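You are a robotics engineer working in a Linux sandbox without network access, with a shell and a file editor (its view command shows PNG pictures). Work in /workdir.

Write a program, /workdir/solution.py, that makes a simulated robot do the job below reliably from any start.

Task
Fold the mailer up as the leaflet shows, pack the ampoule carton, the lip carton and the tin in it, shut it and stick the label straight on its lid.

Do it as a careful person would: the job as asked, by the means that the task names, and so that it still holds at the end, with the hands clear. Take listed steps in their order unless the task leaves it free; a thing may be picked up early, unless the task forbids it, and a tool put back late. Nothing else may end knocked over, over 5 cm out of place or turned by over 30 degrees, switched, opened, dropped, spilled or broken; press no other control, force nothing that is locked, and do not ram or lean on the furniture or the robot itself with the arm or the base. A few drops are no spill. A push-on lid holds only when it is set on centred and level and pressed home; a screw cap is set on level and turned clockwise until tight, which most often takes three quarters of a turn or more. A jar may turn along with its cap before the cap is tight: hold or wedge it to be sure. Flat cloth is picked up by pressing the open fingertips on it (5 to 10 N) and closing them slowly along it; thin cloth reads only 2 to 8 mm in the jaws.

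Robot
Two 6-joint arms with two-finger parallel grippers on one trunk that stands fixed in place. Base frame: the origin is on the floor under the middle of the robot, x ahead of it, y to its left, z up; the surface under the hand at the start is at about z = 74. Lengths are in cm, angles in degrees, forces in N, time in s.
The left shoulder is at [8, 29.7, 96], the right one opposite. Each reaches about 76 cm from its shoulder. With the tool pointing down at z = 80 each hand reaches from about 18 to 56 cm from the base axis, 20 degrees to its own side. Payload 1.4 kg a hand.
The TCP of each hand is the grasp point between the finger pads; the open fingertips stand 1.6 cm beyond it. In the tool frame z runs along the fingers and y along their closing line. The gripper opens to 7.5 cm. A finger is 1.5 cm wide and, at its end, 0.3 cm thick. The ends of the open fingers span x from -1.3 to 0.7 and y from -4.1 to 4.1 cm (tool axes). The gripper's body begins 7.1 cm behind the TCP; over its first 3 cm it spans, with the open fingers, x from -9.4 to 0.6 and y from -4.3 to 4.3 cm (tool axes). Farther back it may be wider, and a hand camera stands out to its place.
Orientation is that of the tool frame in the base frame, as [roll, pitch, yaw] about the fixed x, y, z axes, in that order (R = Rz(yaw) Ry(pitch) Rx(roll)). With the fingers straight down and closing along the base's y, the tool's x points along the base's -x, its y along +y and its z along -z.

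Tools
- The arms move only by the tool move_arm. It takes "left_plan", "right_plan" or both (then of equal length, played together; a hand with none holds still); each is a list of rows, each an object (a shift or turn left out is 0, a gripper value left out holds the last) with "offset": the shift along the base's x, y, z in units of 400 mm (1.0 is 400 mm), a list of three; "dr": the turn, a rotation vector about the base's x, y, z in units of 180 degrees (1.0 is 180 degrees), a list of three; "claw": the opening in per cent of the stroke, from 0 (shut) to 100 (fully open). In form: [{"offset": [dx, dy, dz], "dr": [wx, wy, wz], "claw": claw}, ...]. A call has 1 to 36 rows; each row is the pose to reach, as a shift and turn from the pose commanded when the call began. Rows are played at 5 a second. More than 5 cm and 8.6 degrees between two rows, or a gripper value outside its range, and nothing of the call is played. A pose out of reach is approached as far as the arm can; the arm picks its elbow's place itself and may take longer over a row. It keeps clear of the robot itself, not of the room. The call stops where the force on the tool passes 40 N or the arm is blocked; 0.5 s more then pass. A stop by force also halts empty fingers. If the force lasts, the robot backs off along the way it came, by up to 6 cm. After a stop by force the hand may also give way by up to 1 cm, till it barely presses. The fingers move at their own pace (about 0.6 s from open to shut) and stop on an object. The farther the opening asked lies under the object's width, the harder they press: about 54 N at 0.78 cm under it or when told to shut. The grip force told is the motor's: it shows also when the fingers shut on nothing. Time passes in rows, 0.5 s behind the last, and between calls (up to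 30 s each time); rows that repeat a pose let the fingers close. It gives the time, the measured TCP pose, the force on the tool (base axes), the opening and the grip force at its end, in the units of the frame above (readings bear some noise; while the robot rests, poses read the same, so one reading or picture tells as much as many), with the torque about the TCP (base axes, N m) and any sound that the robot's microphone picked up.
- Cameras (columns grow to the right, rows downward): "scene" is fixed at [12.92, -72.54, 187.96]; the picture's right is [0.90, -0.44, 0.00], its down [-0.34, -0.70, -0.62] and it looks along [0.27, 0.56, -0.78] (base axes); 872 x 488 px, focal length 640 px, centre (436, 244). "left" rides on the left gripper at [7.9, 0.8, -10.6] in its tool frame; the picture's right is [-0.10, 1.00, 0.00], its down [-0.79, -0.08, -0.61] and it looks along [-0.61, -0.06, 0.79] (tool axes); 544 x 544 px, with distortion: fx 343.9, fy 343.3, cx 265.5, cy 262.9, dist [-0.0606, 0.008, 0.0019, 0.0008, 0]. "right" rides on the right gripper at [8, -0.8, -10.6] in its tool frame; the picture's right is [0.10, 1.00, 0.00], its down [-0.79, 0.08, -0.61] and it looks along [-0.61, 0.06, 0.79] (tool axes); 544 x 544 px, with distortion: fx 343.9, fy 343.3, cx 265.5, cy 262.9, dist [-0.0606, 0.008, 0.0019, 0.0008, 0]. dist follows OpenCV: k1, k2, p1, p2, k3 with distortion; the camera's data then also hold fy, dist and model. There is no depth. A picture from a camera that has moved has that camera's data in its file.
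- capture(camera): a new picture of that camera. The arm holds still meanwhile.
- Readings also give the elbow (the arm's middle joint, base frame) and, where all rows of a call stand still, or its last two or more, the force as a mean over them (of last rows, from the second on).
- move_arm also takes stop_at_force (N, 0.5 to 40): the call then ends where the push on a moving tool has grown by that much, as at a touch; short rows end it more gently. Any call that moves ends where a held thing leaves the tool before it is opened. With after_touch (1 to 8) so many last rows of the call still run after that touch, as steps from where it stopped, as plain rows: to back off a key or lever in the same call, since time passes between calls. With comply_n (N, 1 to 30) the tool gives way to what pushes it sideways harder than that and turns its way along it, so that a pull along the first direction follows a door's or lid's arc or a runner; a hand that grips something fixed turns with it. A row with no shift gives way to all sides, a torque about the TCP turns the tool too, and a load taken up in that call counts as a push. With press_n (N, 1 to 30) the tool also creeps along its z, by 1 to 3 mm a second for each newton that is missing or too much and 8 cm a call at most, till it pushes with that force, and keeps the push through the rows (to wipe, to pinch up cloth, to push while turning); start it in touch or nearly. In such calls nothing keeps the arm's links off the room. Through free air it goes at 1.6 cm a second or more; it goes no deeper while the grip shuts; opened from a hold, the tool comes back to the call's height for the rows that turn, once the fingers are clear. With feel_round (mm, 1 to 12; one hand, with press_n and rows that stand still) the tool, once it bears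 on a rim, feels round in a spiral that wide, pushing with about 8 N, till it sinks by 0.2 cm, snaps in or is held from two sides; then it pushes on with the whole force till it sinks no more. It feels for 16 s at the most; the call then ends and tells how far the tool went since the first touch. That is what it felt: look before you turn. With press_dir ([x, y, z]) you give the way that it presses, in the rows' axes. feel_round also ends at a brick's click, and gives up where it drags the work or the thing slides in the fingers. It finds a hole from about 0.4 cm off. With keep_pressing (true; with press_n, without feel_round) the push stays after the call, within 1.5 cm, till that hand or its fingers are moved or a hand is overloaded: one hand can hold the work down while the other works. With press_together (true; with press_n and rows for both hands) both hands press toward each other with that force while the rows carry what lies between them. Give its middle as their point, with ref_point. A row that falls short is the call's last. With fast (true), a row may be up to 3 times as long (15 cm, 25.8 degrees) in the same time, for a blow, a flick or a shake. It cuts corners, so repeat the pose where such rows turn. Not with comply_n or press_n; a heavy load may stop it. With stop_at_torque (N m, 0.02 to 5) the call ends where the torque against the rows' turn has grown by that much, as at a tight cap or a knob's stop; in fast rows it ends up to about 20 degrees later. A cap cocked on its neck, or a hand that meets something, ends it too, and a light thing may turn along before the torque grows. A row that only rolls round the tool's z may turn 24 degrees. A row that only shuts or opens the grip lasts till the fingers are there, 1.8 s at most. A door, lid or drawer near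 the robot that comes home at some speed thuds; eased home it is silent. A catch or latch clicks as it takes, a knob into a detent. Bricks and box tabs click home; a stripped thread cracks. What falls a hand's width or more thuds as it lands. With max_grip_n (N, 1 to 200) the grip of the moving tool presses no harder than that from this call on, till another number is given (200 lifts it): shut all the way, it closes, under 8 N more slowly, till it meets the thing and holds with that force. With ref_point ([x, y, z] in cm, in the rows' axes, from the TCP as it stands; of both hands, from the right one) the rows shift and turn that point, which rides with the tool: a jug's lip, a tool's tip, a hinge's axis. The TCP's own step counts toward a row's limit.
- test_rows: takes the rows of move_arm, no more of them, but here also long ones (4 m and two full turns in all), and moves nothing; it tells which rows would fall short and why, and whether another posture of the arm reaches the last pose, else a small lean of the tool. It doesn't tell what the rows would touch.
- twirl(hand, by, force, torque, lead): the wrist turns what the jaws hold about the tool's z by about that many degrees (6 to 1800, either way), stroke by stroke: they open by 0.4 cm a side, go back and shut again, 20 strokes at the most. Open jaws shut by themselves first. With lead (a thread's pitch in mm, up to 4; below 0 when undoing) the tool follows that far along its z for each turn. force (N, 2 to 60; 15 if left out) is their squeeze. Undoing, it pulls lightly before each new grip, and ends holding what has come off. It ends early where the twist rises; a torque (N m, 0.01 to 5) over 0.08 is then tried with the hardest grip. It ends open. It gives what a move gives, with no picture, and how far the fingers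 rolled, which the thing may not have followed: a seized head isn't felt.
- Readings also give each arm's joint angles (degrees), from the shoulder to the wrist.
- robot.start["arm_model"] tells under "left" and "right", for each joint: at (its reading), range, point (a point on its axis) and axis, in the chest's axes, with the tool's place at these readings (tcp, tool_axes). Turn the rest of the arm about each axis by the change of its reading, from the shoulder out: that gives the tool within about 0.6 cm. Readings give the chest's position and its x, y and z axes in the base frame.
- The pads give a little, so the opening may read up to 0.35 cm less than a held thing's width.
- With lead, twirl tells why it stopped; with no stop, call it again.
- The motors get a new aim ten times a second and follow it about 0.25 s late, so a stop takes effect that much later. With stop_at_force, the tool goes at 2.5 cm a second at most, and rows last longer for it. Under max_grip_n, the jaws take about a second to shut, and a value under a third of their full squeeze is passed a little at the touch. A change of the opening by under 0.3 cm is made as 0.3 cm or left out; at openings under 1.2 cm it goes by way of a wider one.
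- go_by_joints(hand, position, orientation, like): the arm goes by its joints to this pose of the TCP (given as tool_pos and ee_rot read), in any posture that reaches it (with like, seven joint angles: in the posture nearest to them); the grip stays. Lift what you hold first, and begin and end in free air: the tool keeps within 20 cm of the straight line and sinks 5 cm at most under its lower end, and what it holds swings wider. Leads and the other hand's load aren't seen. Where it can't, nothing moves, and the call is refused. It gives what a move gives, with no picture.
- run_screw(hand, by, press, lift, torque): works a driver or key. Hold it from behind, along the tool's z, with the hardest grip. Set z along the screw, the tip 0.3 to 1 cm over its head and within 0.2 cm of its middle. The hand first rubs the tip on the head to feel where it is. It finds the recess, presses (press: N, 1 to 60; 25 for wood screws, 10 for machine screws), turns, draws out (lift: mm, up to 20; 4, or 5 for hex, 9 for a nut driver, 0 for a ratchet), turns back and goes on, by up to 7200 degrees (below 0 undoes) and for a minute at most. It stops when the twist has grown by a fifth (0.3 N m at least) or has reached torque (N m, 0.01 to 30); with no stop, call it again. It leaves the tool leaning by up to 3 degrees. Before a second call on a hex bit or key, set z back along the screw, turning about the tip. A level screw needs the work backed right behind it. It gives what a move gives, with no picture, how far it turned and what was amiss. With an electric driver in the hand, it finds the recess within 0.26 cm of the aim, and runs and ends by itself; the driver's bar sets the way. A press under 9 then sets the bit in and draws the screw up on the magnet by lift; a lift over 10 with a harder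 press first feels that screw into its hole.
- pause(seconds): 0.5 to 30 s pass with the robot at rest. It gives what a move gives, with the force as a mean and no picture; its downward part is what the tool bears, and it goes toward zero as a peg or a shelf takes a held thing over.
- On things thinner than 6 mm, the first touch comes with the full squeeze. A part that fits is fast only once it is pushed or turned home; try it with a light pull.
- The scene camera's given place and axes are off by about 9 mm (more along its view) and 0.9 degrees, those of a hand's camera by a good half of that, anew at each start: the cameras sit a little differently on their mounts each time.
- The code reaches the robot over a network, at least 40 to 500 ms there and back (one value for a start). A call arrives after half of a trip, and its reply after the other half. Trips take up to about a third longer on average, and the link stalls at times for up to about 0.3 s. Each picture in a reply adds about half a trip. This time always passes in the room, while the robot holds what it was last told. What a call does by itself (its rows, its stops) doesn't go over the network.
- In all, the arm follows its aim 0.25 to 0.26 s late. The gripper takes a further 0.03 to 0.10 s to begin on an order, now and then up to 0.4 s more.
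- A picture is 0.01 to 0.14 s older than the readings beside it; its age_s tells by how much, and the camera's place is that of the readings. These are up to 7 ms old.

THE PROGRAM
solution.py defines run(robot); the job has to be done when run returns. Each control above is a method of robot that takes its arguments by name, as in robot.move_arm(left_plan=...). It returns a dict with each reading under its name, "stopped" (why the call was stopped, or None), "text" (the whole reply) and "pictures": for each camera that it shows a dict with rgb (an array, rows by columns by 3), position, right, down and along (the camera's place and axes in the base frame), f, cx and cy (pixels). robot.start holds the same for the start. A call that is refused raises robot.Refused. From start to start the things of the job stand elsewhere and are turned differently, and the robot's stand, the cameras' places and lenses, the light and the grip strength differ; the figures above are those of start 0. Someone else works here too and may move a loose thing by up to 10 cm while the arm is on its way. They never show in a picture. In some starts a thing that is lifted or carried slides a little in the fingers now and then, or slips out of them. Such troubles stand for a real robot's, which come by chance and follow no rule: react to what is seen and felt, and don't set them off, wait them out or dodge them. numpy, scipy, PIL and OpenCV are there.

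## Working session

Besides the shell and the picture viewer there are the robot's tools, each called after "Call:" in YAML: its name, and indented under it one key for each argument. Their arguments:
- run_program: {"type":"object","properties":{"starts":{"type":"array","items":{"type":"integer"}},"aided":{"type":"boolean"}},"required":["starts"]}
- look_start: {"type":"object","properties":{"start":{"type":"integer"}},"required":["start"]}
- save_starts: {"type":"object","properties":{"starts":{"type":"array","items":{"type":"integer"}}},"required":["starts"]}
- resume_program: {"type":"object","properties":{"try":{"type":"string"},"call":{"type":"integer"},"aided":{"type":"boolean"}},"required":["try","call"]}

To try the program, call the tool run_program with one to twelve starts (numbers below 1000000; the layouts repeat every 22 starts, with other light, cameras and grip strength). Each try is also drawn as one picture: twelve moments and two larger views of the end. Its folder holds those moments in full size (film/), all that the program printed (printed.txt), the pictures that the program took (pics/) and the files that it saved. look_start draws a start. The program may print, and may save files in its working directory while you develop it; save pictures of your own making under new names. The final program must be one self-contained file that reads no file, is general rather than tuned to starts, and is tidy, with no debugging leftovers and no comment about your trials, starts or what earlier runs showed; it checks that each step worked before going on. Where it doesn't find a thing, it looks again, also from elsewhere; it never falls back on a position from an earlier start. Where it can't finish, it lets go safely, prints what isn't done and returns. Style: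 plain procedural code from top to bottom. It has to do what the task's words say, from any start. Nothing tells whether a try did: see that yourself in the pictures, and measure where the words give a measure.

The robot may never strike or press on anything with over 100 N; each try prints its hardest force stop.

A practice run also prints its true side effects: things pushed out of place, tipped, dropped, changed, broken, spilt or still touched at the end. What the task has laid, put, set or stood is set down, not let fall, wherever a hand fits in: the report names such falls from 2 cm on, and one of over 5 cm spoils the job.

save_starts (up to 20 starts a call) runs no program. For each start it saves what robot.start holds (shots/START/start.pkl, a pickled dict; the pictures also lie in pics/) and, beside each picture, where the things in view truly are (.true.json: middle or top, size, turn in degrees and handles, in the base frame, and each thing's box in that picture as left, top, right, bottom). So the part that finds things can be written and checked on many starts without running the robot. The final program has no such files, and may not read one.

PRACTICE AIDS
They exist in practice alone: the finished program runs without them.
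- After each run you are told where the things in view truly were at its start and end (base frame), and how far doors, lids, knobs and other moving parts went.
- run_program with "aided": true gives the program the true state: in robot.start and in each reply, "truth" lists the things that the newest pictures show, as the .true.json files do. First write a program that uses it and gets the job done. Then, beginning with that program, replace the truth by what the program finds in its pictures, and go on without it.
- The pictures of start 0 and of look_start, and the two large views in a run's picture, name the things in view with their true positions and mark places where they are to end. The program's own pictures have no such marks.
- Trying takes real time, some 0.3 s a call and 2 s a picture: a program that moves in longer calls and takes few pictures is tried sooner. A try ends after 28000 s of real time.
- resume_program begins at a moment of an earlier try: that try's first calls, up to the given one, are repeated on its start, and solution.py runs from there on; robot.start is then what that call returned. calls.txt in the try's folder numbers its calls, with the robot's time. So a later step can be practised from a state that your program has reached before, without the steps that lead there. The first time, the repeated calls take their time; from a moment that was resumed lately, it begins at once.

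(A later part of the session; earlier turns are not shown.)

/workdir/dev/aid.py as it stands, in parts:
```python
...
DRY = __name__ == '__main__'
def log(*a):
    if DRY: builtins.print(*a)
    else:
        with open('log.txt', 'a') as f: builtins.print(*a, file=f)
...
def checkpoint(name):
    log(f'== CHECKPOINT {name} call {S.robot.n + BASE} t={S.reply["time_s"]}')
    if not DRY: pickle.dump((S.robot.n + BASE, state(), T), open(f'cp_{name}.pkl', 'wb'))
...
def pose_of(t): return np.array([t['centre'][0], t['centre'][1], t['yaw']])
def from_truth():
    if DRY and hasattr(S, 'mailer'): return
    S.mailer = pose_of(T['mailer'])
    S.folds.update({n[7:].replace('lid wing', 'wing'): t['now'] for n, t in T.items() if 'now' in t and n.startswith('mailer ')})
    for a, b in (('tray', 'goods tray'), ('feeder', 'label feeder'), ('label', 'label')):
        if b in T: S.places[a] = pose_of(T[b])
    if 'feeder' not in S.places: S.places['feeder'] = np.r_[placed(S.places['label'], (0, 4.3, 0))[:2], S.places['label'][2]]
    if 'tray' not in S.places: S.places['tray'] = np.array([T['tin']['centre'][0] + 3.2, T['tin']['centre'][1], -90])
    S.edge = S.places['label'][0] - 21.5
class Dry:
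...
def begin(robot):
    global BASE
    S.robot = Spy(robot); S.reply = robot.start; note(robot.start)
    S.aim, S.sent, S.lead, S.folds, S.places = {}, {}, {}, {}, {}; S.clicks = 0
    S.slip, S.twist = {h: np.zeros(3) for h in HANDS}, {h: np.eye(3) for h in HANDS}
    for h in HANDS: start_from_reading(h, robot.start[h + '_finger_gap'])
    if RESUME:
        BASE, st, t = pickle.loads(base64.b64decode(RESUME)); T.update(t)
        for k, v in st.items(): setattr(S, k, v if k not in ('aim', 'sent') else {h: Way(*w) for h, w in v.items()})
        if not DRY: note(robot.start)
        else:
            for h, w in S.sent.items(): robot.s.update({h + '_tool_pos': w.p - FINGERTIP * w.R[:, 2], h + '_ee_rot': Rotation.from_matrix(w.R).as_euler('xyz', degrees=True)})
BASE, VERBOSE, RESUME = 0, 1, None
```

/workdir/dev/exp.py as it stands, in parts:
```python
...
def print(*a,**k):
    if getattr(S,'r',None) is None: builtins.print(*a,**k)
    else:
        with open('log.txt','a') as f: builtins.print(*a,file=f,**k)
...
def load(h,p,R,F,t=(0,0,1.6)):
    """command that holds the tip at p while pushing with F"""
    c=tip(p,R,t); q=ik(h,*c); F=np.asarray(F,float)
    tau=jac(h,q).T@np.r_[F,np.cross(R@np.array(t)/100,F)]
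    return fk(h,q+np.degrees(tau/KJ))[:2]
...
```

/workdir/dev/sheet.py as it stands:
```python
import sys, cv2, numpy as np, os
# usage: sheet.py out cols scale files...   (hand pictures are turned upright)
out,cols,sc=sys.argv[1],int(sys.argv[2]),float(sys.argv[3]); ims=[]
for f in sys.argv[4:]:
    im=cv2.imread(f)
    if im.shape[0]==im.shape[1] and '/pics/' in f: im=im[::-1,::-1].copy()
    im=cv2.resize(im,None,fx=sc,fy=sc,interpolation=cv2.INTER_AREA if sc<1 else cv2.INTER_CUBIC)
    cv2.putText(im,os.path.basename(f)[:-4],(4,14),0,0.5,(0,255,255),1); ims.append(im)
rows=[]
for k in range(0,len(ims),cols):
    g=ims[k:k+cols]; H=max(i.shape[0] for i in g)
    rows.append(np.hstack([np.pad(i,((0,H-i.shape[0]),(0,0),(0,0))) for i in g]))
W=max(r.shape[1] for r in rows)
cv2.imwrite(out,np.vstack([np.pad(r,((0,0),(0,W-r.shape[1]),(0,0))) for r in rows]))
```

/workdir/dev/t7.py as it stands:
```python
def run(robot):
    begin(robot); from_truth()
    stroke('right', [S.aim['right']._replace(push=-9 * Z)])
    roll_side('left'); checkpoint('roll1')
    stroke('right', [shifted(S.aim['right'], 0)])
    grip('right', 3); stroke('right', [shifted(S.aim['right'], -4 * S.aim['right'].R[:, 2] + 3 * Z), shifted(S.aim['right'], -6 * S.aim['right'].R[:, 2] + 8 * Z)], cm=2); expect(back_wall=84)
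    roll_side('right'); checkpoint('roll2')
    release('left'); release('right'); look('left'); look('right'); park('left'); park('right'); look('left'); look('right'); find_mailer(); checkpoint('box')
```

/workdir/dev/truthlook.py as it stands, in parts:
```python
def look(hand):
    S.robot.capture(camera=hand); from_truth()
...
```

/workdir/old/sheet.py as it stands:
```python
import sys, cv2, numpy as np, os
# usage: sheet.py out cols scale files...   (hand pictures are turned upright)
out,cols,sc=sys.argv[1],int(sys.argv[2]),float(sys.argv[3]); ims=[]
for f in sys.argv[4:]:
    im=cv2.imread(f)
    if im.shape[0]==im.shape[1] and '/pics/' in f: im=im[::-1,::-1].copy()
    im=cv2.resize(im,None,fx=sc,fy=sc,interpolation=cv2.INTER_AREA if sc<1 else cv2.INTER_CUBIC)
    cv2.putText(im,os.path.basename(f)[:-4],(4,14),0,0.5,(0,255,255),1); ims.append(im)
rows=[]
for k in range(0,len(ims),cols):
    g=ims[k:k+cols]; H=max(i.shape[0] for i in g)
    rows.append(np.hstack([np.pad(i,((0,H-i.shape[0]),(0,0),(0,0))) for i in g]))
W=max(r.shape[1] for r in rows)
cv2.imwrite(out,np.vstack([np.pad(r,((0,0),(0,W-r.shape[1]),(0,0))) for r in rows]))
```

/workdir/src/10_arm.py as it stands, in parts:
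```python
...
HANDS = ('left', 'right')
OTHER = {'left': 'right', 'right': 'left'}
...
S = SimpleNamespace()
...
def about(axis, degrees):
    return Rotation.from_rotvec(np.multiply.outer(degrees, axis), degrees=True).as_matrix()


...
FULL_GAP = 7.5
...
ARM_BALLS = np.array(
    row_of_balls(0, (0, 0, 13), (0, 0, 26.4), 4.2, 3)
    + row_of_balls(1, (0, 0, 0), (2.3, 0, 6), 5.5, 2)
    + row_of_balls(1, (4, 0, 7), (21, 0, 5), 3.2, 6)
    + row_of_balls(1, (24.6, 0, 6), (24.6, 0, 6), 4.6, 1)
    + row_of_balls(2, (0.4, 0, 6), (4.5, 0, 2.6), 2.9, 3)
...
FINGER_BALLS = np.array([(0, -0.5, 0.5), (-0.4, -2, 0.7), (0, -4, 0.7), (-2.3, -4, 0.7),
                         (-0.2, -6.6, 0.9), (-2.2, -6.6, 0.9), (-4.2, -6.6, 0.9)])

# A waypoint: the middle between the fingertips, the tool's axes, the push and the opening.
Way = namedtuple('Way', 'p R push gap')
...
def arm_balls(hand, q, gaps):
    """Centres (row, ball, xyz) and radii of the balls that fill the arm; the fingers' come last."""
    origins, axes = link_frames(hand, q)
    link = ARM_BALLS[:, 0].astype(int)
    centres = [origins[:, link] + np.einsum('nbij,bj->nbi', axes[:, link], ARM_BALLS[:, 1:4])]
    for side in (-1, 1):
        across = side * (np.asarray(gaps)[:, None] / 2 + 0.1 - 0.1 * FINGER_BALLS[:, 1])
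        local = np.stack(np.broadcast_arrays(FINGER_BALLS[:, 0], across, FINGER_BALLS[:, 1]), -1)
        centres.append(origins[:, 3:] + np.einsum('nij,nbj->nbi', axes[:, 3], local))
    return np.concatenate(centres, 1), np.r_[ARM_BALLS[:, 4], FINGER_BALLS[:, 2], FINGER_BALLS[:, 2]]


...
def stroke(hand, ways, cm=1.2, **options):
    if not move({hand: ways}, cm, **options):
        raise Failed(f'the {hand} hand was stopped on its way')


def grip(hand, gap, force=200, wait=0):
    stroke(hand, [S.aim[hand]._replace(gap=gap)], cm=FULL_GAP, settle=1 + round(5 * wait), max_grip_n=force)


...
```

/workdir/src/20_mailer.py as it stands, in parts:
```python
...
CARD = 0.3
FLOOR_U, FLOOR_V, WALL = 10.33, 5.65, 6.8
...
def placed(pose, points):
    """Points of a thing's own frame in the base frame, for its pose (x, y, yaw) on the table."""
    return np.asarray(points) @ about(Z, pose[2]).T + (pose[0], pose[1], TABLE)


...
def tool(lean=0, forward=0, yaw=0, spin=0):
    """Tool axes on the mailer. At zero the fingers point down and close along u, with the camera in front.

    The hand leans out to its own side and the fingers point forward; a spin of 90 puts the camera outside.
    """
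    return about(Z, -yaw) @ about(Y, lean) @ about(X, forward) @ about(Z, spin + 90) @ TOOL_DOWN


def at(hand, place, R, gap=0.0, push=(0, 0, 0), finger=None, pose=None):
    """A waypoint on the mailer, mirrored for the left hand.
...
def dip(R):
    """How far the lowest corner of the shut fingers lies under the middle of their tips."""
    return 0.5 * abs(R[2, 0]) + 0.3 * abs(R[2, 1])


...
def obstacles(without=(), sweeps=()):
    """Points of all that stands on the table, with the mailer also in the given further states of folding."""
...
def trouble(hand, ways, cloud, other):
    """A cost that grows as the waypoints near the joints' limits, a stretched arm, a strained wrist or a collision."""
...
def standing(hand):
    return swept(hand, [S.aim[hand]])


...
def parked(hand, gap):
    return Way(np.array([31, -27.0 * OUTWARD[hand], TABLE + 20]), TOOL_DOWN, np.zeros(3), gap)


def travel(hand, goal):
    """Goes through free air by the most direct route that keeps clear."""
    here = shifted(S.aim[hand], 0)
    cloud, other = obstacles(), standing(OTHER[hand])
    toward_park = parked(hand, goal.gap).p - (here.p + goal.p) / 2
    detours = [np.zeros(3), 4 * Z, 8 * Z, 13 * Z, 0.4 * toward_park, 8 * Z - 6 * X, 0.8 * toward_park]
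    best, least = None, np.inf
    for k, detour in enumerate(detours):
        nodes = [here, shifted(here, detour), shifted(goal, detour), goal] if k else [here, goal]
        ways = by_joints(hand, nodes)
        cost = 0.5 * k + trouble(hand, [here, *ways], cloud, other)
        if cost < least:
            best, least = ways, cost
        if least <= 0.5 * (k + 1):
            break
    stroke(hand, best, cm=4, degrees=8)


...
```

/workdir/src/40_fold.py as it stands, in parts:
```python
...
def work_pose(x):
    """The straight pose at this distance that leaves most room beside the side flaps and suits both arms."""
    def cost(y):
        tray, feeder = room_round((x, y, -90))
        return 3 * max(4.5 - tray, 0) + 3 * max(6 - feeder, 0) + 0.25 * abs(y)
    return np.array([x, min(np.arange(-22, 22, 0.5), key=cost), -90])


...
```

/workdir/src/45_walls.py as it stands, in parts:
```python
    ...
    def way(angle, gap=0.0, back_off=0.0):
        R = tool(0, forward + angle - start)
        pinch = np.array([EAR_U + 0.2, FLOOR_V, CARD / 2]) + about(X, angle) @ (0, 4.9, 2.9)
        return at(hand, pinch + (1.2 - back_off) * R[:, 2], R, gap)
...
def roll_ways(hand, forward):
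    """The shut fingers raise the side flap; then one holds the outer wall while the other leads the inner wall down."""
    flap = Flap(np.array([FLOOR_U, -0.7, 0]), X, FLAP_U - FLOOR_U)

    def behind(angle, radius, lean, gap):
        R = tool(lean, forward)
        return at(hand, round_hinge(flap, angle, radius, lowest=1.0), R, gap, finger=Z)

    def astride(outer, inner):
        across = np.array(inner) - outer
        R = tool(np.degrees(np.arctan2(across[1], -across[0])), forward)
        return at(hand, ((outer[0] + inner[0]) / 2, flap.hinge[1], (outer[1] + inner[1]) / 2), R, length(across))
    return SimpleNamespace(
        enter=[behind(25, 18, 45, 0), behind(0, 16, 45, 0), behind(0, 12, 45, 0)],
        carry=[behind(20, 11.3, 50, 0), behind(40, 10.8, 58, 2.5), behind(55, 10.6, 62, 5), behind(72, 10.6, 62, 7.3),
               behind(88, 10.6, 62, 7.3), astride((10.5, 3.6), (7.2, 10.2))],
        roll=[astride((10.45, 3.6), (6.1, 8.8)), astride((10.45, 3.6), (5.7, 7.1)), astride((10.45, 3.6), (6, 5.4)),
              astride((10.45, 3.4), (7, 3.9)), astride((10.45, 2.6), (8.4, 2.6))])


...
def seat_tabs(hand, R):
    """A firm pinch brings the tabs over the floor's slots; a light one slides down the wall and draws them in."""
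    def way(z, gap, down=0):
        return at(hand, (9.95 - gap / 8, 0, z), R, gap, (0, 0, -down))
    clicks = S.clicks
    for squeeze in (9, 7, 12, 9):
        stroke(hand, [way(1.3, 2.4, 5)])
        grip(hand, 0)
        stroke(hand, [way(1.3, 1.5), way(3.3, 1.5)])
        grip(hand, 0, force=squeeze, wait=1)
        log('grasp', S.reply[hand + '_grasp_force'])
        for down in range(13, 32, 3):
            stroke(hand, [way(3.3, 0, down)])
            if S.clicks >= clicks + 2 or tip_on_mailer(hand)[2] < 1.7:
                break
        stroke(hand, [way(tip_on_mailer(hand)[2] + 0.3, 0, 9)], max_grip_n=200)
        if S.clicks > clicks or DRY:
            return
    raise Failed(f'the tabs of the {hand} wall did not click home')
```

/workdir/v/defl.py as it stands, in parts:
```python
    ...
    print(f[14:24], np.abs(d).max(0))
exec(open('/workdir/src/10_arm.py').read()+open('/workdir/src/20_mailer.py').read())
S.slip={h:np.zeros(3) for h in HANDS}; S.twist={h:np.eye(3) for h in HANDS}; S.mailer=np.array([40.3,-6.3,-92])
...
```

```bash
cd /workdir && dev/lg
```

```text
runs/051_start1
#241 run r tip 9.6 3.8 4.5 err -0.4 -0.5 -0.2 F 0 -2 10 g0.22 | 37.9,-7.0,-92 t0 bw:86 fw:86 lbe:96 lfe:92 rbe:89 rfe:92 rwT:9
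  choose roll_side l {'forward': 24} cost 4.5 margin 31 q3 107 strain 0 room 0.4 (0.0s) cloud 0.4 ball 44 row 2/20 at [-29.  -1.   2.] table 4.2 beam 6.0 arm 7.8
#243 cap l 37.9,-7.0,-92 t0 bw:86 liw:10 lwT:12 rbe:89 rfe:92 riw:13 rwT:9
#244 roll_side l tip 22.6 -0.9 0.6 err 0.2 -0.2 -0.4 F 3 1 3 g0.0 | 37.9,-7.1,-92 t0 bw:86 liw:12 lwT:14 rbe:89 rfe:92 riw:13 rwT:9
   TEXT stopped in row 29 (left hand): the held thing left the tool; the commanded  [] [0.2, 0.2, 1.0] [0.4, 0.1, 1.9]
#246 roll_side l tip 8.7 -0.1 3.3 err -0.7 0.6 0.7 F -0 1 3 g2.06 | 38.0,-7.5,-91 t0 lbe:89 lfe:89 liw:77 low:89 lwT:88 rbe:90 rfe:92 rwT:9
#247 seat_tabs l tip 8.7 -0.2 1.5 err -1.0 -0.2 0.2 F -2 -1 8 g2.44 | 38.0,-7.5,-91 t0 lbe:89 lfe:89 liw:77 low:89 lwT:88 rbe:90 rfe:92 rwT:9
#248 seat_tabs l tip 9.3 -0.2 1.4 err -0.3 -0.2 0.1 F -2 0 9 g0.86 | 38.0,-7.5,-91 t0 lbe:90 lfe:90 liw:108 low:90 lwT:72 rbe:90 rfe:92 rwT:9
#249 seat_tabs l tip 9.6 0.0 3.1 err -0.2 0.0 -0.2 F 1 -0 -2 g1.52 | 38.1,-7.4,-91 t0 lbe:90 lfe:90 liw:109 low:90 lwT:69 rbe:90 rfe:92 rwT:9
#250 seat_tabs l tip 9.5 0.2 3.2 err -0.3 0.2 -0.1 F -1 1 0 g0.96 | 38.1,-7.3,-91 t0 lbe:90 lfe:90 liw:110 low:90 lwT:69 rbe:90 rfe:92 rwT:9
grasp 7.7
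#251 seat_tabs l tip 9.5 -0.1 2.8 err -0.4 -0.1 -0.5 F -3 1 13 g0.98 | 38.1,-7.3,-91 t0 lbe:90 lfe:90 liw:110 low:90 lwT:69 rbe:90 rfe:92 rwT:9
#252 seat_tabs l tip 9.6 -0.3 2.4 err -0.4 -0.3 -0.9 F -2 2 13 g1.0 | 38.1,-7.3,-91 t0 lbe:90 lfe:90 liw:105 low:90 lwT:75 rbe:90 rfe:92 rwT:9
   TEXT  ['heard: click, click'] [1.9, -3.3, 12.0] [-4.8, -3.3, 15.2]
#253 seat_tabs l tip 9.6 -0.6 1.5 err -0.4 -0.6 -1.8 F -3 2 12 g0.96 | 38.1,-7.3,-91 t0 lbe:90 lfe:90 liw:100 low:90 lwT:81 rbe:90 rfe:92 rwT:9
#254 seat_tabs l tip 9.5 -0.3 1.7 err -0.5 -0.3 -0.2 F 2 -3 4 g0.86 | 38.1,-7.3,-91 t0 lbe:90 lfe:90 liw:99 low:90 lwT:81 rbe:90 rfe:92 rwT:9
== CHECKPOINT roll1 call 254 t=399.6
#255 run r tip 9.9 4.5 4.8 err -0.1 0.2 0.2 F 0 -2 -2 g0.22 | 38.2,-7.3,-91 t0 lbe:90 lfe:90 liw:99 low:90 lwT:82 rbe:90 rfe:92 rwT:9
#256 run r tip 9.8 4.5 4.8 err -0.2 0.2 0.2 F -1 -1 -1 g3.02 | 38.2,-7.3,-91 t0 lbe:90 lfe:90 liw:98 low:90 lwT:82 rbe:90 rfe:92 rwT:9
#257 run r tip 10.1 -1.4 15.4 err 0.0 -0.5 -0.4 F 1 2 -3 g3.02 | 38.2,-7.3,-91 t0 bw:87 fw:87 lbe:90 lfe:90 liw:98 low:90 lwT:82 rfe:92
#259 cap r 38.2,-7.2,-91 t0 bw:87 fw:87 lbe:90 lfe:90 liw:98 low:90 lwT:82 riw:13 rwT:9
#260 roll_side r tip 22.4 -1.0 0.4 err 0.1 -0.3 -0.6 F 3 1 -3 g0.0 | 38.2,-7.2,-91 t0 fw:87 lbe:90 lfe:90 liw:98 low:90 lwT:82 riw:17 rwT:13
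#261 roll_side r tip 8.6 -0.3 3.4 err -0.9 0.4 0.8 F 3 -6 12 g2.22 | 38.2,-6.9,-91 t0 lbe:90 lfe:90 liw:98 low:90 lwT:82 rbe:90 rfe:91 riw:62 row:90 rwT:98
   TEXT stopped in row 3 (right hand): the force on the tool passed its limit at 40 [] [-0.2, 0.1, -0.1] [2.5, 1.8, -3.5]
#262 seat_tabs r tip 8.6 -0.2 1.2 err -1.1 -0.2 -0.1 F -2 2 -4 g3.38 | 38.2,-7.0,-91 t0 lbe:90 lfe:90 liw:98 low:90 lwT:82 rbe:89 rfe:89 riw:75 row:89 rwT:87
  File "solution.py", line 827, in seat_tabs
    stroke(hand, [way(1.3, 2.4, 5)])
    ~~~~~~^^^^^^^^^^^^^^^^^^^^^^^^^^
  File "solution.py", line 912, in stroke
    return _stroke(hand, ways, *a, **k)
  File "solution.py", line 249, in stroke
    raise Failed(f'the {hand} hand was stopped on its way')
<run_path>.Failed: the right hand was stopped on its way
```

```bash
cd /workdir && python3 - <<'E'
s=open('src/45_walls.py').read()
s=s.replace("return at(hand, (9.95 - gap / 8, 0, z), R, gap, (0, 0, -down))","return at(hand, (FLOOR_U + 0.1 - max(gap, 0.9) / 2, 0, z), R, gap, (0, 0, -down))")
s=s.replace("""        stroke(hand, [way(1.3, 2.4, 5)])
        grip(hand, 0)
""","""        stroke(hand, [way(1.4, 3.4), way(1.4, 3.4, 3), way(1.4, 0, 5)], cm=0.8, settle=2)
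""")
s=s.replace("astride((10.45, 3.4), (7, 3.9)), astride((10.45, 2.6), (8.4, 2.6))])","astride((10.45, 3.4), (6.8, 3.7))])")
s=s.replace("range(13, 32, 3)","range(11, 32, 3)")
open('src/45_walls.py','w').write(s)
E
dev/mk dev/t7.py -r runs/044_start1/cp_back.pkl -d 1
```

```text
--- start 1
  choose roll_side l {'forward': 24} cost 4.5 margin 31 q3 109 strain 0 room 0.4 (0.0s) cloud 0.4 ball 44 row 2/19 at [-29.  -1.   2.] table 4.2 beam 6.0 arm 8.6
grasp 0.1
grasp 0.0
dry ok 79.6 s 47 calls 7 looks
```

Call:
resume_program:
  try: "runs/044_start1"
  call: 240
  aided: true

```text
start 1: the program ran to its end; ended at 434 s after 35 calls; force stops 0; side effects: none; picture: runs/052_start1/film.png
truly, at the start (base frame, cm): mailer middle [40.7, -3.7, 74.1], turned -99.0 degrees; ampoule carton middle [54.5, 28.5, 75.2], turned -88.0 degrees; mailer inside top [41.1, -3.8, 74.3], turned -99.0 degrees; lip carton middle [36.5, 28.5, 75.2], turned -88.0 degrees; tin middle [43.8, 28.5, 75.2], turned -90.0 degrees; label middle [47.0, -42.6, 81.5], turned -90.0 degrees; label feeder middle [51.3, -42.6, 77.7], turned -90.0 degrees; mailer right inner wall middle [37.5, -24.7, 74.1], turned to 0.0 degrees (shut 90.0, open 0.0); mailer right wall top middle [38.1, -21.0, 74.1], turned to 0.0 degrees (shut 90.0, open 0.0); goods tray middle [47.0, 28.5, 74.6], turned -90.0 degrees; mailer right outer wall middle [38.7, -17.3, 74.1], turned to -0.0 degrees (shut 90.0, open 0.0); mailer right front ear middle [30.0, -14.8, 74.1], turned to -0.0 degrees (shut 90.0, open 0.0); mailer right back ear middle [47.6, -17.4, 74.1], turned to 0.0 degrees (shut 90.0, open 0.0); mailer left inner wall middle [43.9, 17.2, 74.1], turned to 0.0 degrees (shut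 90.0, open 0.0); mailer left front ear middle [33.8, 10.0, 74.1], turned to -0.0 degrees (shut 90.0, open 0.0); mailer left wall top middle [43.4, 13.6, 74.1], turned to 0.0 degrees (shut 90.0, open 0.0)
truly, at the end (base frame, cm): mailer middle [38.1, -7.2, 74.1], turned -92.0 degrees; ampoule carton middle [54.5, 28.5, 75.2], turned -88.0 degrees; mailer inside top [38.5, -7.2, 74.3], turned -92.0 degrees; lip carton middle [36.5, 28.5, 75.2], turned -88.0 degrees; tin middle [43.8, 28.5, 75.2], turned -90.0 degrees; label middle [47.0, -42.6, 81.5], turned -90.0 degrees; mailer right lid wing middle [43.6, -19.1, 86.4], turned to 0.3 degrees (shut 90.0, open 0.0); mailer right wall top middle [37.8, -17.2, 81.0], turned to 81.3 degrees (shut 90.0, open 0.0); mailer right front ear middle [34.6, -17.1, 77.5], turned to 89.5 degrees (shut 90.0, open 0.0); mailer right outer wall middle [37.8, -17.6, 77.6], turned to 89.6 degrees (shut 90.0, open 0.0); mailer right inner wall middle [37.8, -16.8, 77.7], turned to 98.1 degrees (shut 90.0, open 0.0); mailer tuck flap middle [44.2, -7.4, 95.0], turned to 0.0 degrees (shut 90.0, open 0.0); mailer lid middle [44.0, -7.4, 86.4], turned to -0.4 degrees (shut 90.0, open 0.0); goods tray middle [47.0, 28.5, 74.6], turned -90.0 degrees; mailer front wall middle [32.4, -7.0, 77.5], turned to 89.0 degrees (shut 90.0, open 0.0); mailer left lid wing middle [44.5, 4.3, 86.4], turned to -0.3 degrees (shut 90.0, open 0.0)
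truly, parts that move: mailer right inner wall turns from 90 (shut) to 0 (open) degrees: 0 at the start, 0 to 104.3 on the way, 98.1 at the end; mailer right wall top turns from 90 (shut) to 0 (open) degrees: 0 at the start, 0 to 98.5 on the way, 81.3 at the end; mailer right outer wall turns from 90 (shut) to 0 (open) degrees: -0 at the start, -0 to 90.1 on the way, 89.6 at the end; mailer right front ear turns from 90 (shut) to 0 (open) degrees: -0 at the start, -0 to 92.2 on the way, 89.5 at the end; mailer right back ear turns from 90 (shut) to 0 (open) degrees: 0 at the start, 0 to 91.3 on the way, 89.5 at the end; mailer left inner wall turns from 90 (shut) to 0 (open) degrees: 0 at the start, 0 to 111.1 on the way, 98.5 at the end; mailer left front ear turns from 90 (shut) to 0 (open) degrees: -0 at the start, -0 to 93.7 on the way, 89.5 at the end; mailer left wall top turns from 90 (shut) to 0 (open) degrees: 0 at the start, 0 to 96.6 on the way, 80.9 at the end
```

```bash
cd /workdir && dev/lg - "seat|TEXT|grasp|CHECK|cap"
```

```text
runs/052_start1
#243 cap l 37.9,-7.0,-92 t0 bw:86 fw:86 liw:10 rbe:89 rfe:92 riw:13 rwT:9
#246 seat_tabs l tip 9.6 -0.0 1.3 err -0.4 -0.0 -0.1 F -6 4 2 g0.84 | 37.9,-7.2,-91 t0 lbe:90 lfe:90 liw:111 low:90 lwT:69 rbe:89 rfe:92 rwT:9
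#247 seat_tabs l tip 9.5 0.0 3.3 err -0.2 0.0 -0.0 F 1 0 -2 g1.48 | 37.9,-7.1,-91 t0 lbe:90 lfe:90 liw:106 low:90 lwT:70 rbe:89 rfe:92 rwT:9
#248 seat_tabs l tip 9.5 -0.0 3.3 err -0.2 -0.0 0.0 F -1 1 -1 g0.92 | 37.9,-7.2,-91 t0 lbe:90 lfe:90 liw:110 low:90 lwT:70 rbe:89 rfe:92 rwT:9
grasp 7.4
   TEXT  ['heard: click, click'] [0.5, -4.0, 11.0] [-1.0, 0.5, 9.9]
#249 seat_tabs l tip 9.7 -0.2 2.9 err -0.3 -0.2 -0.4 F -4 1 11 g0.94 | 37.9,-7.2,-91 t0 lbe:90 lfe:90 liw:100 low:90 lwT:80 rbe:89 rfe:92 rwT:9
#250 seat_tabs l tip 9.7 -0.1 3.0 err -0.3 -0.1 -0.2 F -6 3 5 g0.86 | 37.9,-7.2,-91 t0 lbe:90 lfe:90 liw:100 low:90 lwT:81 rbe:89 rfe:92 rwT:9
== CHECKPOINT roll1 call 250 t=394.4
#255 cap r 37.9,-7.1,-91 t1 bw:86 fw:87 lbe:90 lfe:90 liw:99 low:90 lwT:81 riw:13 rwT:9
#258 seat_tabs r tip 9.4 -0.2 1.2 err -0.6 -0.2 -0.2 F -5 4 0 g0.84 | 37.9,-6.8,-91 t0 lbe:90 lfe:90 liw:99 low:90 lwT:81 rbe:90 rfe:90 riw:104 row:90 rwT:76
#259 seat_tabs r tip 9.5 0.2 3.4 err -0.2 0.2 0.1 F 0 0 -3 g1.52 | 37.9,-6.8,-91 t0 lbe:90 lfe:90 liw:99 low:90 lwT:81 rbe:90 rfe:90 riw:101 row:90 rwT:78
#260 seat_tabs r tip 9.3 0.2 3.5 err -0.4 0.2 0.2 F -1 1 0 g0.92 | 37.9,-6.8,-91 t0 lbe:90 lfe:90 liw:99 low:90 lwT:81 rbe:90 rfe:90 riw:101 row:90 rwT:79
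grasp 11.0
   TEXT  ['heard: click, click'] [2.0, -3.1, 5.4] [0.3, 4.1, 11.8]
#261 seat_tabs r tip 9.4 -0.1 3.1 err -0.5 -0.1 -0.2 F -4 0 12 g0.92 | 37.8,-6.8,-92 t0 lbe:90 lfe:90 liw:99 low:90 lwT:81 rbe:90 rfe:90 riw:100 row:90 rwT:80
#262 seat_tabs r tip 9.4 0.0 3.2 err -0.6 0.0 -0.2 F -3 1 3 g0.88 | 37.8,-6.8,-92 t0 lbe:90 lfe:90 liw:99 low:90 lwT:81 rbe:90 rfe:90 riw:100 row:90 rwT:80
== CHECKPOINT roll2 call 262 t=421.2
#269 cap l 38.2,-7.2,-92 t0 lfe:90 liw:98 low:90 lwT:81 rfe:90 riw:98 row:90 rwT:81
#270 cap r 38.2,-7.2,-92 t0 lfe:90 liw:98 low:90 lwT:81 rfe:90 riw:98 row:90 rwT:81
#273 cap l 38.1,-7.2,-92 t0 fw:89 rfe:90 riw:98 row:90 rwT:81
#274 cap r 38.1,-7.2,-92 t0 fw:89 rfe:90 riw:98 row:90 rwT:81
#275 cap s 38.1,-7.2,-92 t0 fw:89 rfe:90 riw:98 row:90 rwT:81
== CHECKPOINT box call 275 t=433.4
```

```bash
cd /workdir; ls runs/052_start1/pics | grep png | tr '\n' ' '; f=($(ls runs/052_start1/pics/*.png)); python3 dev/sheet.py v/a.png 3 1.0 ${f[@]: -3}; python3 - <<'E'
import pickle
L=pickle.load(open('/workdir/runs/052_start1/looks.pkl','rb'))
for n,t in L[-1]['truth'].items():
    if any(k in n for k in ('lid','tuck','back wall','front wall','inside','goal')): print({k:v for k,v in t.items() if k!='box'})
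E
```

```text
292_left.png 305_right.png 320_left.png 321_right.png 324_left.png 325_right.png 327_scene.png {'name': 'mailer inside', 'top': [38.5, -7.2, 74.3], 'size': [16.2, 8.6], 'yaw': -92.0}
{'name': 'mailer right lid wing', 'centre': [43.6, -19.1, 86.4], 'handles': [[43.6, -21.7, 87.5]], 'moves': 'turns', 'axis': [-0.02, 0.0, -1.0], 'pivot': [43.7, -16.6, 86.3], 'now': 0.3, 'shut_open': [90.0, 0.0]}
{'name': 'mailer front wall', 'centre': [32.4, -7.0, 77.5], 'moves': 'turns', 'axis': [0.03, 1.0, 0.0], 'pivot': [32.5, -7.0, 74.1], 'now': 89.0, 'shut_open': [90.0, 0.0]}
{'name': 'mailer lid', 'centre': [44.0, -7.4, 86.4], 'moves': 'turns', 'axis': [-0.03, -1.0, 0.0], 'pivot': [43.9, -7.4, 80.9], 'now': -0.4, 'shut_open': [90.0, 0.0]}
{'name': 'mailer back wall', 'centre': [43.9, -7.4, 77.6], 'moves': 'turns', 'axis': [-0.03, -1.0, 0.0], 'pivot': [43.8, -7.4, 74.1], 'now': 89.0, 'shut_open': [90.0, 0.0]}
{'name': 'mailer left lid wing', 'centre': [44.5, 4.3, 86.4], 'handles': [[44.6, 6.9, 87.5]], 'moves': 'turns', 'axis': [0.02, 0.0, 1.0], 'pivot': [44.4, 1.8, 86.3], 'now': -0.3, 'shut_open': [90.0, 0.0]}
{'name': 'mailer tuck flap', 'centre': [44.2, -7.4, 95.0], 'handles': [[44.3, -7.4, 97.2]], 'moves': 'turns', 'axis': [-0.03, -1.0, 0.0], 'pivot': [44.2, -7.4, 91.9], 'now': 0.0, 'shut_open': [90.0, 0.0]}
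```

View /workdir/v/a.png

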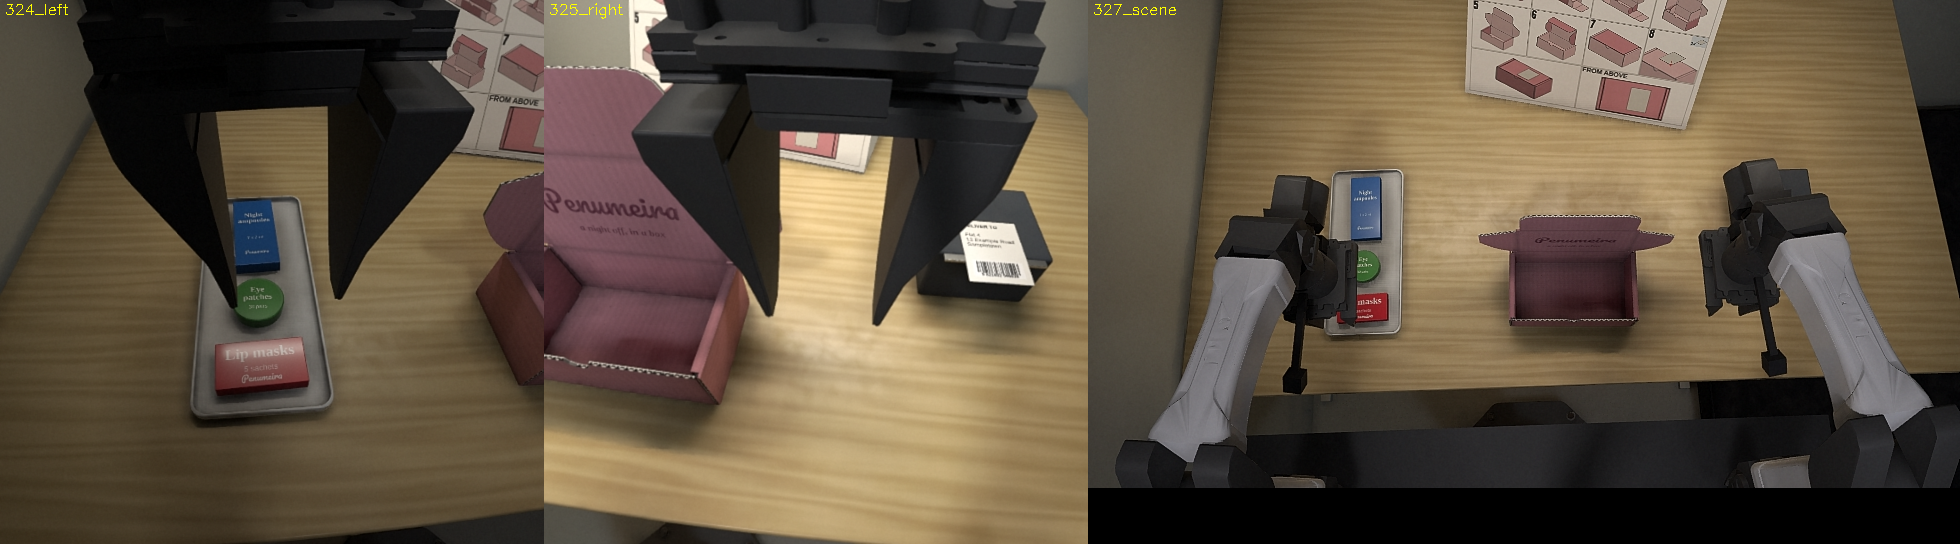

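```bash
cd /workdir && python3 - <<'E'
import json
for k in range(22):
    T={}
    for c in ('scene','left','right'):
        for t in json.load(open(f'shots/{k}/pics/000_{c}.true.json'))['things']: T[t['name']]=t
    f=lambda n:('%5.1f %5.1f %4.0f'%(*T[n]['centre'][:2],T[n]['yaw']) if n in T else '       -        ')
    print('%2d'%k,'| M',f('mailer'),'| amp',f('ampoule carton'),'| tin',f('tin')[:11],'| lip',f('lip carton'),'| tray',f('goods tray'),'| lab',f('label'))
E
```

```text
 0 | M  41.0   0.2  -74 | amp  59.5  38.5  -88 | tin  48.8  38.5 | lip  41.5  38.5  -88 | tray  52.0  38.5  -90 | lab  50.7 -33.2 -111
 1 | M  40.7  -3.7  -99 | amp  54.5  28.5  -88 | tin  43.8  28.5 | lip  36.5  28.5  -88 | tray  47.0  28.5  -90 | lab  47.0 -42.6  -90
 2 | M  33.9  -6.2  -92 | amp  49.5  28.5  -88 | tin  38.8  28.5 | lip  31.5  28.5  -88 | tray        -         | lab  41.7 -43.3  -69
 3 | M  33.4  -3.6  -97 | amp  31.8  30.9   92 | tin  42.5  31.0 | lip  49.8  31.0   92 | tray  39.3  30.9   90 | lab  41.6 -39.6  -84
 4 | M  38.0   5.7  -65 | amp  54.7  38.7  -90 | tin  44.1  39.0 | lip  36.8  39.3  -90 | tray  47.3  38.9  -92 | lab  47.1 -34.2  -70
 5 | M  44.5  -6.1  -65 | amp  59.2  28.7  -88 | tin  48.5  28.7 | lip  41.2  28.7  -88 | tray  51.7  28.7  -90 | lab  51.3 -42.8  -88
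 6 | M  49.0 -19.3  -46 | amp  66.1  18.6  -81 | tin  55.5  17.3 | lip  48.3  16.4  -81 | tray        -         | lab  56.7 -49.5  -88
 7 | M  46.5   5.7 -103 | amp  59.5  38.5  -88 | tin  48.8  38.5 | lip  41.5  38.5  -88 | tray  52.0  38.5  -90 | lab  51.3 -34.9  -87
 8 | M  34.8   1.2 -107 | amp  50.0  38.9  -83 | tin  39.3  38.0 | lip  32.0  37.4  -83 | tray  42.5  38.3  -85 | lab  41.4 -33.4  -70
 9 | M  32.8   0.9  -99 | amp  49.1  32.3  -93 | tin  38.4  33.3 | lip  31.2  33.9  -93 | tray        -         | lab  42.1 -36.4  -92
10 | M  41.5  10.0  138 | amp  49.7  43.6  -85 | tin  39.0  43.0 | lip  31.7  42.7  -85 | tray  42.2  43.2  -87 | lab  41.8 -27.6  -81
11 | M  47.5   4.0  141 | amp  37.2  31.7  149 | tin  42.9  40.7 | lip  46.8  46.8  149 | tray  41.2  38.0  147 | lab  47.3 -34.1  -83
12 | M  47.5   3.6  -51 | amp  58.2  39.4  -93 | tin  47.6  40.3 | lip  40.3  41.0  -93 | tray        -         | lab  55.8 -28.7  -79
13 | M  39.2  -7.3  -85 | amp  54.1  29.3  -88 | tin  43.4  29.2 | lip  36.1  29.2  -88 | tray        -         | lab  46.1 -43.4  -93
14 | M  34.9  -8.5 -114 | amp  49.5  23.5  -88 | tin  38.8  23.5 | lip  31.5  23.5  -88 | tray  42.0  23.5  -90 | lab  42.3 -46.7 -100
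15 | M  39.1  -0.8 -144 | amp  49.5  33.5  -88 | tin  38.8  33.5 | lip  31.5  33.5  -88 | tray  42.0  33.5  -90 | lab  41.0 -38.1  -79
16 | M  41.1  -0.4  -86 | amp  37.7  33.9   90 | tin  48.4  33.5 | lip  55.7  33.3   90 | tray  45.2  33.6   88 | lab  45.7 -34.3  -93
17 | M  39.3  -9.8  -70 | amp  55.5  29.3  -85 | tin  44.8  28.7 | lip  37.5  28.3  -85 | tray        -         | lab  47.2 -43.5 -115
18 | M  38.3   7.3  -58 | amp  36.5  38.7  100 | tin  47.1  40.2 | lip  54.3  41.3  100 | tray  43.9  39.8   98 | lab  47.0 -36.0  -71
19 | M  38.8   5.8 -109 | amp  53.5  42.0  -68 | tin  43.4  38.4 | lip  36.5  35.9  -68 | tray        -         | lab  46.3 -35.6  -87
20 | M  47.5   1.1    9 | amp  54.5  43.5  -88 | tin  43.8  43.5 | lip  36.5  43.5  -88 | tray  47.0  43.5  -90 | lab  45.9 -29.1  -95
21 | M  47.3   1.8  -95 | amp  64.5  38.5  -88 | tin  53.8  38.5 | lip  46.5  38.5  -88 | tray        -         | lab  56.9 -31.7  -93
```

```bash
cd /workdir && python3 - <<'E'
s=open('src/10_arm.py').read()
s=s.replace('''    return np.concatenate(centres, 1), np.r_[ARM_BALLS[:, 4], FINGER_BALLS[:, 2], FINGER_BALLS[:, 2]]
''','''    load = S.load[hand]
    centres.append(origins[:, 3:] + np.einsum('nij,bj->nbi', axes[:, 3], load[:, :3]))
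    return np.concatenate(centres, 1), np.r_[ARM_BALLS[:, 4], FINGER_BALLS[:, 2], FINGER_BALLS[:, 2], load[:, 3]]
''').replace("that fill the arm; the fingers' come last.","that fill the arm, then its fingers, then what they hold.")
s=s.replace("# A waypoint:","NO_LOAD = np.zeros((0, 4))\n\n# A waypoint:")
open('src/10_arm.py','w').write(s)
s=open('src/20_mailer.py').read()
s=s.replace('''def travel(hand, goal):''','''def travel(hand, goal, **options):''').replace("stroke(hand, best, cm=4, degrees=8)","stroke(hand, best, cm=4, degrees=8, **options)")
open('src/20_mailer.py','w').write(s)
s=open('dev/aid.py').read()
s=s.replace("S.clicks = 0","S.clicks = 0; S.load = {h: NO_LOAD for h in HANDS}; S.goods = {}")
s=s.replace("    S.edge = S.places","""    for n, turn in (('ampoule carton', 90), ('lip carton', 0), ('tin', 0)):
        if n in T: S.goods[n] = pose_of(T[n]) + (0, 0, turn)
    S.edge = S.places""")
s=s.replace("    if DRY and hasattr(S, 'mailer'): return","    if DRY and hasattr(S, 'mailer') and S.goods: return")
open('dev/aid.py','w').write(s)
E
cat > src/50_pack.py <<'E'


# ---------------------------------------------------------------- packing

# Length, width and height, in the order of packing.
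GOODS = {'ampoule carton': (11.5, 5.2, 1.6), 'lip carton': (8.5, 4.6, 1.6), 'tin': (5.6, 5.6, 1.7)}
TRAY_FLOOR = 0.4
STACK_V = 0.6


def on_thing(hand, pose, bottom, hold, gap, up=0.0, down=0.0):
    """A waypoint with the fingers across a thing's width. The hold is the hand's lean, tilt and place along the thing."""
    lean, tilt, along = hold
    R = about(X, tilt) @ tool(lean, spin=90)
    return at(hand, (along, 0, bottom + 0.25 + dip(R) + 2.5 * abs(R[2, 1]) + up), R, gap, (0, 0, -down), pose=pose)


def taking_ways(hand, name, turn, hold):
    width = GOODS[name][1]
    pose, wide = S.goods[name] + (0, 0, turn), min(width + 1.8, FULL_GAP)
    return [on_thing(hand, pose, TRAY_FLOOR, hold, gap, up) for gap, up in ((wide, 7), (wide, 2.2), (wide, 0), (0, 0), (0, 9))]


def laying_ways(hand, name, level, turn, hold):
    width = GOODS[name][1]
    pose = np.array([*placed(S.mailer, (0, STACK_V, 0))[:2], S.mailer[2] + turn])
    return [on_thing(hand, pose, level, hold, gap, up, down) for gap, up, down in
            ((width, 9.5 - level, 0), (width, 1.2, 0), (width, -0.15, 2), (width + 0.9, 0, 0), (width + 0.9, 9.5 - level, 0))]


def pack(name, level):
    hand = 'left'
    long, wide = GOODS[name][:2]
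    turns = range(0, 360, 30) if long == wide else (0, 180)
    turns_in_box = (0, 180) if long > 2 * FLOOR_V - 1 else (0, 90, 180, 270)
    cloud, other = obstacles(without=['tray']), standing(OTHER[hand])
    options = []
    for lean, tilt, along in product((25, 15, 35, 45, 5, -10), (0, 7, -7), (0, 0.15 * (long - wide) * 2)):
        hold = (lean, tilt, along)
        take = min((trouble(hand, taking_ways(hand, name, turn, hold), cloud, other), turn) for turn in turns)
        if take[0] < 1000:
            lay = min((trouble(hand, laying_ways(hand, name, level, turn, hold), cloud, other), turn) for turn in turns_in_box)
            options.append((take[0] + lay[0] + 0.4 * abs(tilt) + 0.5 * along + 0.02 * abs(lean - 25), hold, take[1], lay[1]))
    cost, hold, turn, turn_in_box = min(options)
    log(name, cost, hold, turn, turn_in_box)
    travel(hand, taking_ways(hand, name, turn, hold)[0])
    look(hand)
    ways = taking_ways(hand, name, turn, hold)
    stroke(hand, ways[:2], cm=2.5, settle=0)
    stroke(hand, ways[2:3], cm=0.8)
    grip(hand, 0, force=18, wait=0.6)
    stroke(hand, ways[4:], cm=2, carrying=True)
    local = np.outer(np.linspace(-1, 1, 3) * (long - wide) / 2 - hold[2], about(Y, hold[0])[:, 0])
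    S.load[hand] = np.c_[local, np.full(3, wide / 2)]
    travel(hand, laying_ways(hand, name, level, turn_in_box, hold)[0]._replace(gap=0), carrying=True)
    S.load[hand] = NO_LOAD
    look(hand)
    ways = laying_ways(hand, name, level, turn_in_box, hold)
    stroke(hand, [way._replace(gap=0) for way in ways[:2]], cm=2, carrying=True)
    stroke(hand, [ways[2]._replace(gap=0)], cm=0.5, settle=2)
    grip(hand, ways[3].gap)
    stroke(hand, ways[3:], cm=2)
    look(hand)


def pack_goods():
    level = CARD
    for name, size in GOODS.items():
        pack(name, level)
        level += size[2]
E
cat > dev/t9.py <<'E'
BOX = {'front wall': 89, 'back wall': 89, **{f'{h} {n}': a for h in HANDS for n, a in (('front ear', 90), ('back ear', 90), ('outer wall', 90), ('wall top', 84), ('inner wall', 96))}}
def run(robot):
    begin(robot); from_truth()
    if DRY and not RESUME:
        S.mailer = work_pose(max(S.edge + 8, 38)); S.folds.update(BOX); log(S.mailer)
        for h in HANDS: S.aim[h] = S.sent[h] = parked(h, 4)
    pack_goods()
    for n in GOODS: log(n, T[n])
    checkpoint('packed')
E
dev/mk dev/t9.py -d 0 1 3 6 11 16 18 21
```

```text
--- start 0
[ 38.   0. -90.]
ampoule carton 34.38555293517232 (25, 7, 0) 0 0
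lip carton 0.2 (35, 0, 0) 180 90
tin 0.2 (35, 0, 0) 30 90
ampoule carton {'name': 'ampoule carton', 'centre': [59.5, 38.5, 75.2], 'size': [5.2, 11.5, 1.6], 'yaw': -88.0, 'tilt': 0, 'foot_top_z': [74.4, 76.0]}
lip carton {'name': 'lip carton', 'centre': [41.5, 38.5, 75.2], 'size': [8.5, 4.6, 1.6], 'yaw': -88.0, 'tilt': 0, 'foot_top_z': [74.4, 76.0]}
tin {'name': 'tin', 'centre': [48.8, 38.5, 75.2], 'size': [5.6, 5.6, 1.7], 'yaw': -90.0, 'tilt': 0, 'foot_top_z': [74.4, 76.1]}
dry ok 76.8 s 40 calls 9 looks
--- start 1
[ 38.  -7. -90.]
ampoule carton 9.234861996438232 (15, 7, 0) 0 0
lip carton 0.2 (35, 0, 0) 0 90
tin 0.2 (35, 0, 0) 0 90
ampoule carton {'name': 'ampoule carton', 'centre': [54.5, 28.5, 75.2], 'size': [5.2, 11.5, 1.6], 'yaw': -88.0, 'tilt': 0, 'foot_top_z': [74.4, 76.0]}
lip carton {'name': 'lip carton', 'centre': [36.5, 28.5, 75.2], 'size': [8.5, 4.6, 1.6], 'yaw': -88.0, 'tilt': 0, 'foot_top_z': [74.4, 76.0]}
tin {'name': 'tin', 'centre': [43.8, 28.5, 75.2], 'size': [5.6, 5.6, 1.7], 'yaw': -90.0, 'tilt': 0, 'foot_top_z': [74.4, 76.1]}
dry ok 75.4 s 39 calls 9 looks
--- start 3
[ 38.   -3.5 -90. ]
ampoule carton 11.004027131944506 (-10, 7, 1.89) 180 0
lip carton 0.2 (35, 0, 0) 0 90
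tin 0.2 (35, 0, 0) 0 90
ampoule carton {'name': 'ampoule carton', 'centre': [31.8, 30.9, 75.2], 'size': [5.2, 11.5, 1.6], 'yaw': 92.0, 'tilt': 0, 'foot_top_z': [74.4, 76.0], 'box': [520, 176, 557, 240]}
lip carton {'name': 'lip carton', 'centre': [49.8, 31.0, 75.2], 'size': [8.5, 4.6, 1.6], 'yaw': 92.0, 'tilt': 0, 'foot_top_z': [74.4, 76.0], 'box': [457, 285, 528, 317]}
tin {'name': 'tin', 'centre': [42.5, 31.0, 75.2], 'size': [5.6, 5.6, 1.7], 'yaw': 90.0, 'tilt': 0, 'foot_top_z': [74.4, 76.1], 'box': [496, 246, 544, 283]}
dry ok 77.6 s 40 calls 9 looks
--- start 6
[ 43.2 -18.5 -90. ]
ampoule carton 8.866610006322263 (45, 7, 0) 0 0
lip carton 7.886153167470411 (45, 7, 0) 0 0
tin 7.90320957831128 (45, 7, 0) 0 0
ampoule carton {'name': 'ampoule carton', 'centre': [66.1, 18.6, 75.2], 'size': [5.2, 11.5, 1.6], 'yaw': -81.0, 'tilt': 0, 'foot_top_z': [74.4, 76.0], 'box': [435, 316, 464, 339]}
lip carton {'name': 'lip carton', 'centre': [48.3, 16.4, 75.2], 'size': [8.5, 4.6, 1.6], 'yaw': -81.0, 'tilt': 0, 'foot_top_z': [74.4, 76.0], 'box': [438, 245, 512, 282]}
tin {'name': 'tin', 'centre': [55.5, 17.3, 75.2], 'size': [5.6, 5.6, 1.7], 'yaw': -83.0, 'tilt': 0, 'foot_top_z': [74.4, 76.1], 'box': [437, 284, 479, 317]}
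dry ok 77.6 s 40 calls 9 looks
--- start 11
[ 38.  -7. -90.]
ampoule carton 7.9613167630762245 (5, 7, 0) 180 0
lip carton 0.2 (35, 0, 0) 180 90
tin 0.2 (35, 0, 0) 150 90
ampoule carton {'name': 'ampoule carton', 'centre': [37.2, 31.7, 75.2], 'size': [5.2, 11.5, 1.6], 'yaw': 149.0, 'tilt': 0, 'foot_top_z': [74.4, 76.0]}
lip carton {'name': 'lip carton', 'centre': [46.8, 46.8, 75.2], 'size': [8.5, 4.6, 1.6], 'yaw': 149.0, 'tilt': 0, 'foot_top_z': [74.4, 76.0]}
tin {'name': 'tin', 'centre': [42.9, 40.7, 75.2], 'size': [5.6, 5.6, 1.7], 'yaw': 147.0, 'tilt': 0, 'foot_top_z': [74.4, 76.1]}
dry ok 77.2 s 39 calls 9 looks
--- start 16
[ 38.   -1.5 -90. ]
ampoule carton 10.209369068183207 (-10, 7, 0) 180 0
lip carton 1.3210053528673584 (35, 0, 0) 0 90
tin 0.2 (35, 0, 0) 0 90
ampoule carton {'name': 'ampoule carton', 'centre': [37.7, 33.9, 75.2], 'size': [5.2, 11.5, 1.6], 'yaw': 90.0, 'tilt': 0, 'foot_top_z': [74.4, 76.0]}
lip carton {'name': 'lip carton', 'centre': [55.7, 33.3, 75.2], 'size': [8.5, 4.6, 1.6], 'yaw': 90.0, 'tilt': 0, 'foot_top_z': [74.4, 76.0]}
tin {'name': 'tin', 'centre': [48.4, 33.5, 75.2], 'size': [5.6, 5.6, 1.7], 'yaw': 88.0, 'tilt': 0, 'foot_top_z': [74.4, 76.1]}
dry ok 79.8 s 40 calls 9 looks
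--- start 18
[ 38.   0. -90.]
ampoule carton 13.328093641901233 (-10, 7, 0) 180 0
lip carton 1.263621667069134 (35, 0, 0) 0 90
tin 0.2 (35, 0, 0) 0 90
ampoule carton {'name': 'ampoule carton', 'centre': [36.5, 38.7, 75.2], 'size': [5.2, 11.5, 1.6], 'yaw': 100.0, 'tilt': 0, 'foot_top_z': [74.4, 76.0]}
lip carton {'name': 'lip carton', 'centre': [54.3, 41.3, 75.2], 'size': [8.5, 4.6, 1.6], 'yaw': 100.0, 'tilt': 0, 'foot_top_z': [74.4, 76.0]}
tin {'name': 'tin', 'centre': [47.1, 40.2, 75.2], 'size': [5.6, 5.6, 1.7], 'yaw': 98.0, 'tilt': 0, 'foot_top_z': [74.4, 76.1]}
dry ok 80.0 s 40 calls 9 looks
--- start 21
[ 43.4   0.  -90. ]
ampoule carton 54.00334479098545 (35, 7, 0) 0 0
lip carton 0.2 (35, 0, 0) 180 90
tin 0.2 (35, 0, 0) 30 90
ampoule carton {'name': 'ampoule carton', 'centre': [64.5, 38.5, 75.2], 'size': [5.2, 11.5, 1.6], 'yaw': -88.0, 'tilt': 0, 'foot_top_z': [74.4, 76.0], 'box': [492, 355, 537, 397]}
lip carton {'name': 'lip carton', 'centre': [46.5, 38.5, 75.2], 'size': [8.5, 4.6, 1.6], 'yaw': -88.0, 'tilt': 0, 'foot_top_z': [74.4, 76.0], 'box': [532, 289, 557, 322]}
tin {'name': 'tin', 'centre': [53.8, 38.5, 75.2], 'size': [5.6, 5.6, 1.7], 'yaw': -90.0, 'tilt': 0, 'foot_top_z': [74.4, 76.1], 'box': [519, 325, 557, 356]}
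dry ok 77.6 s 40 calls 9 looks
```

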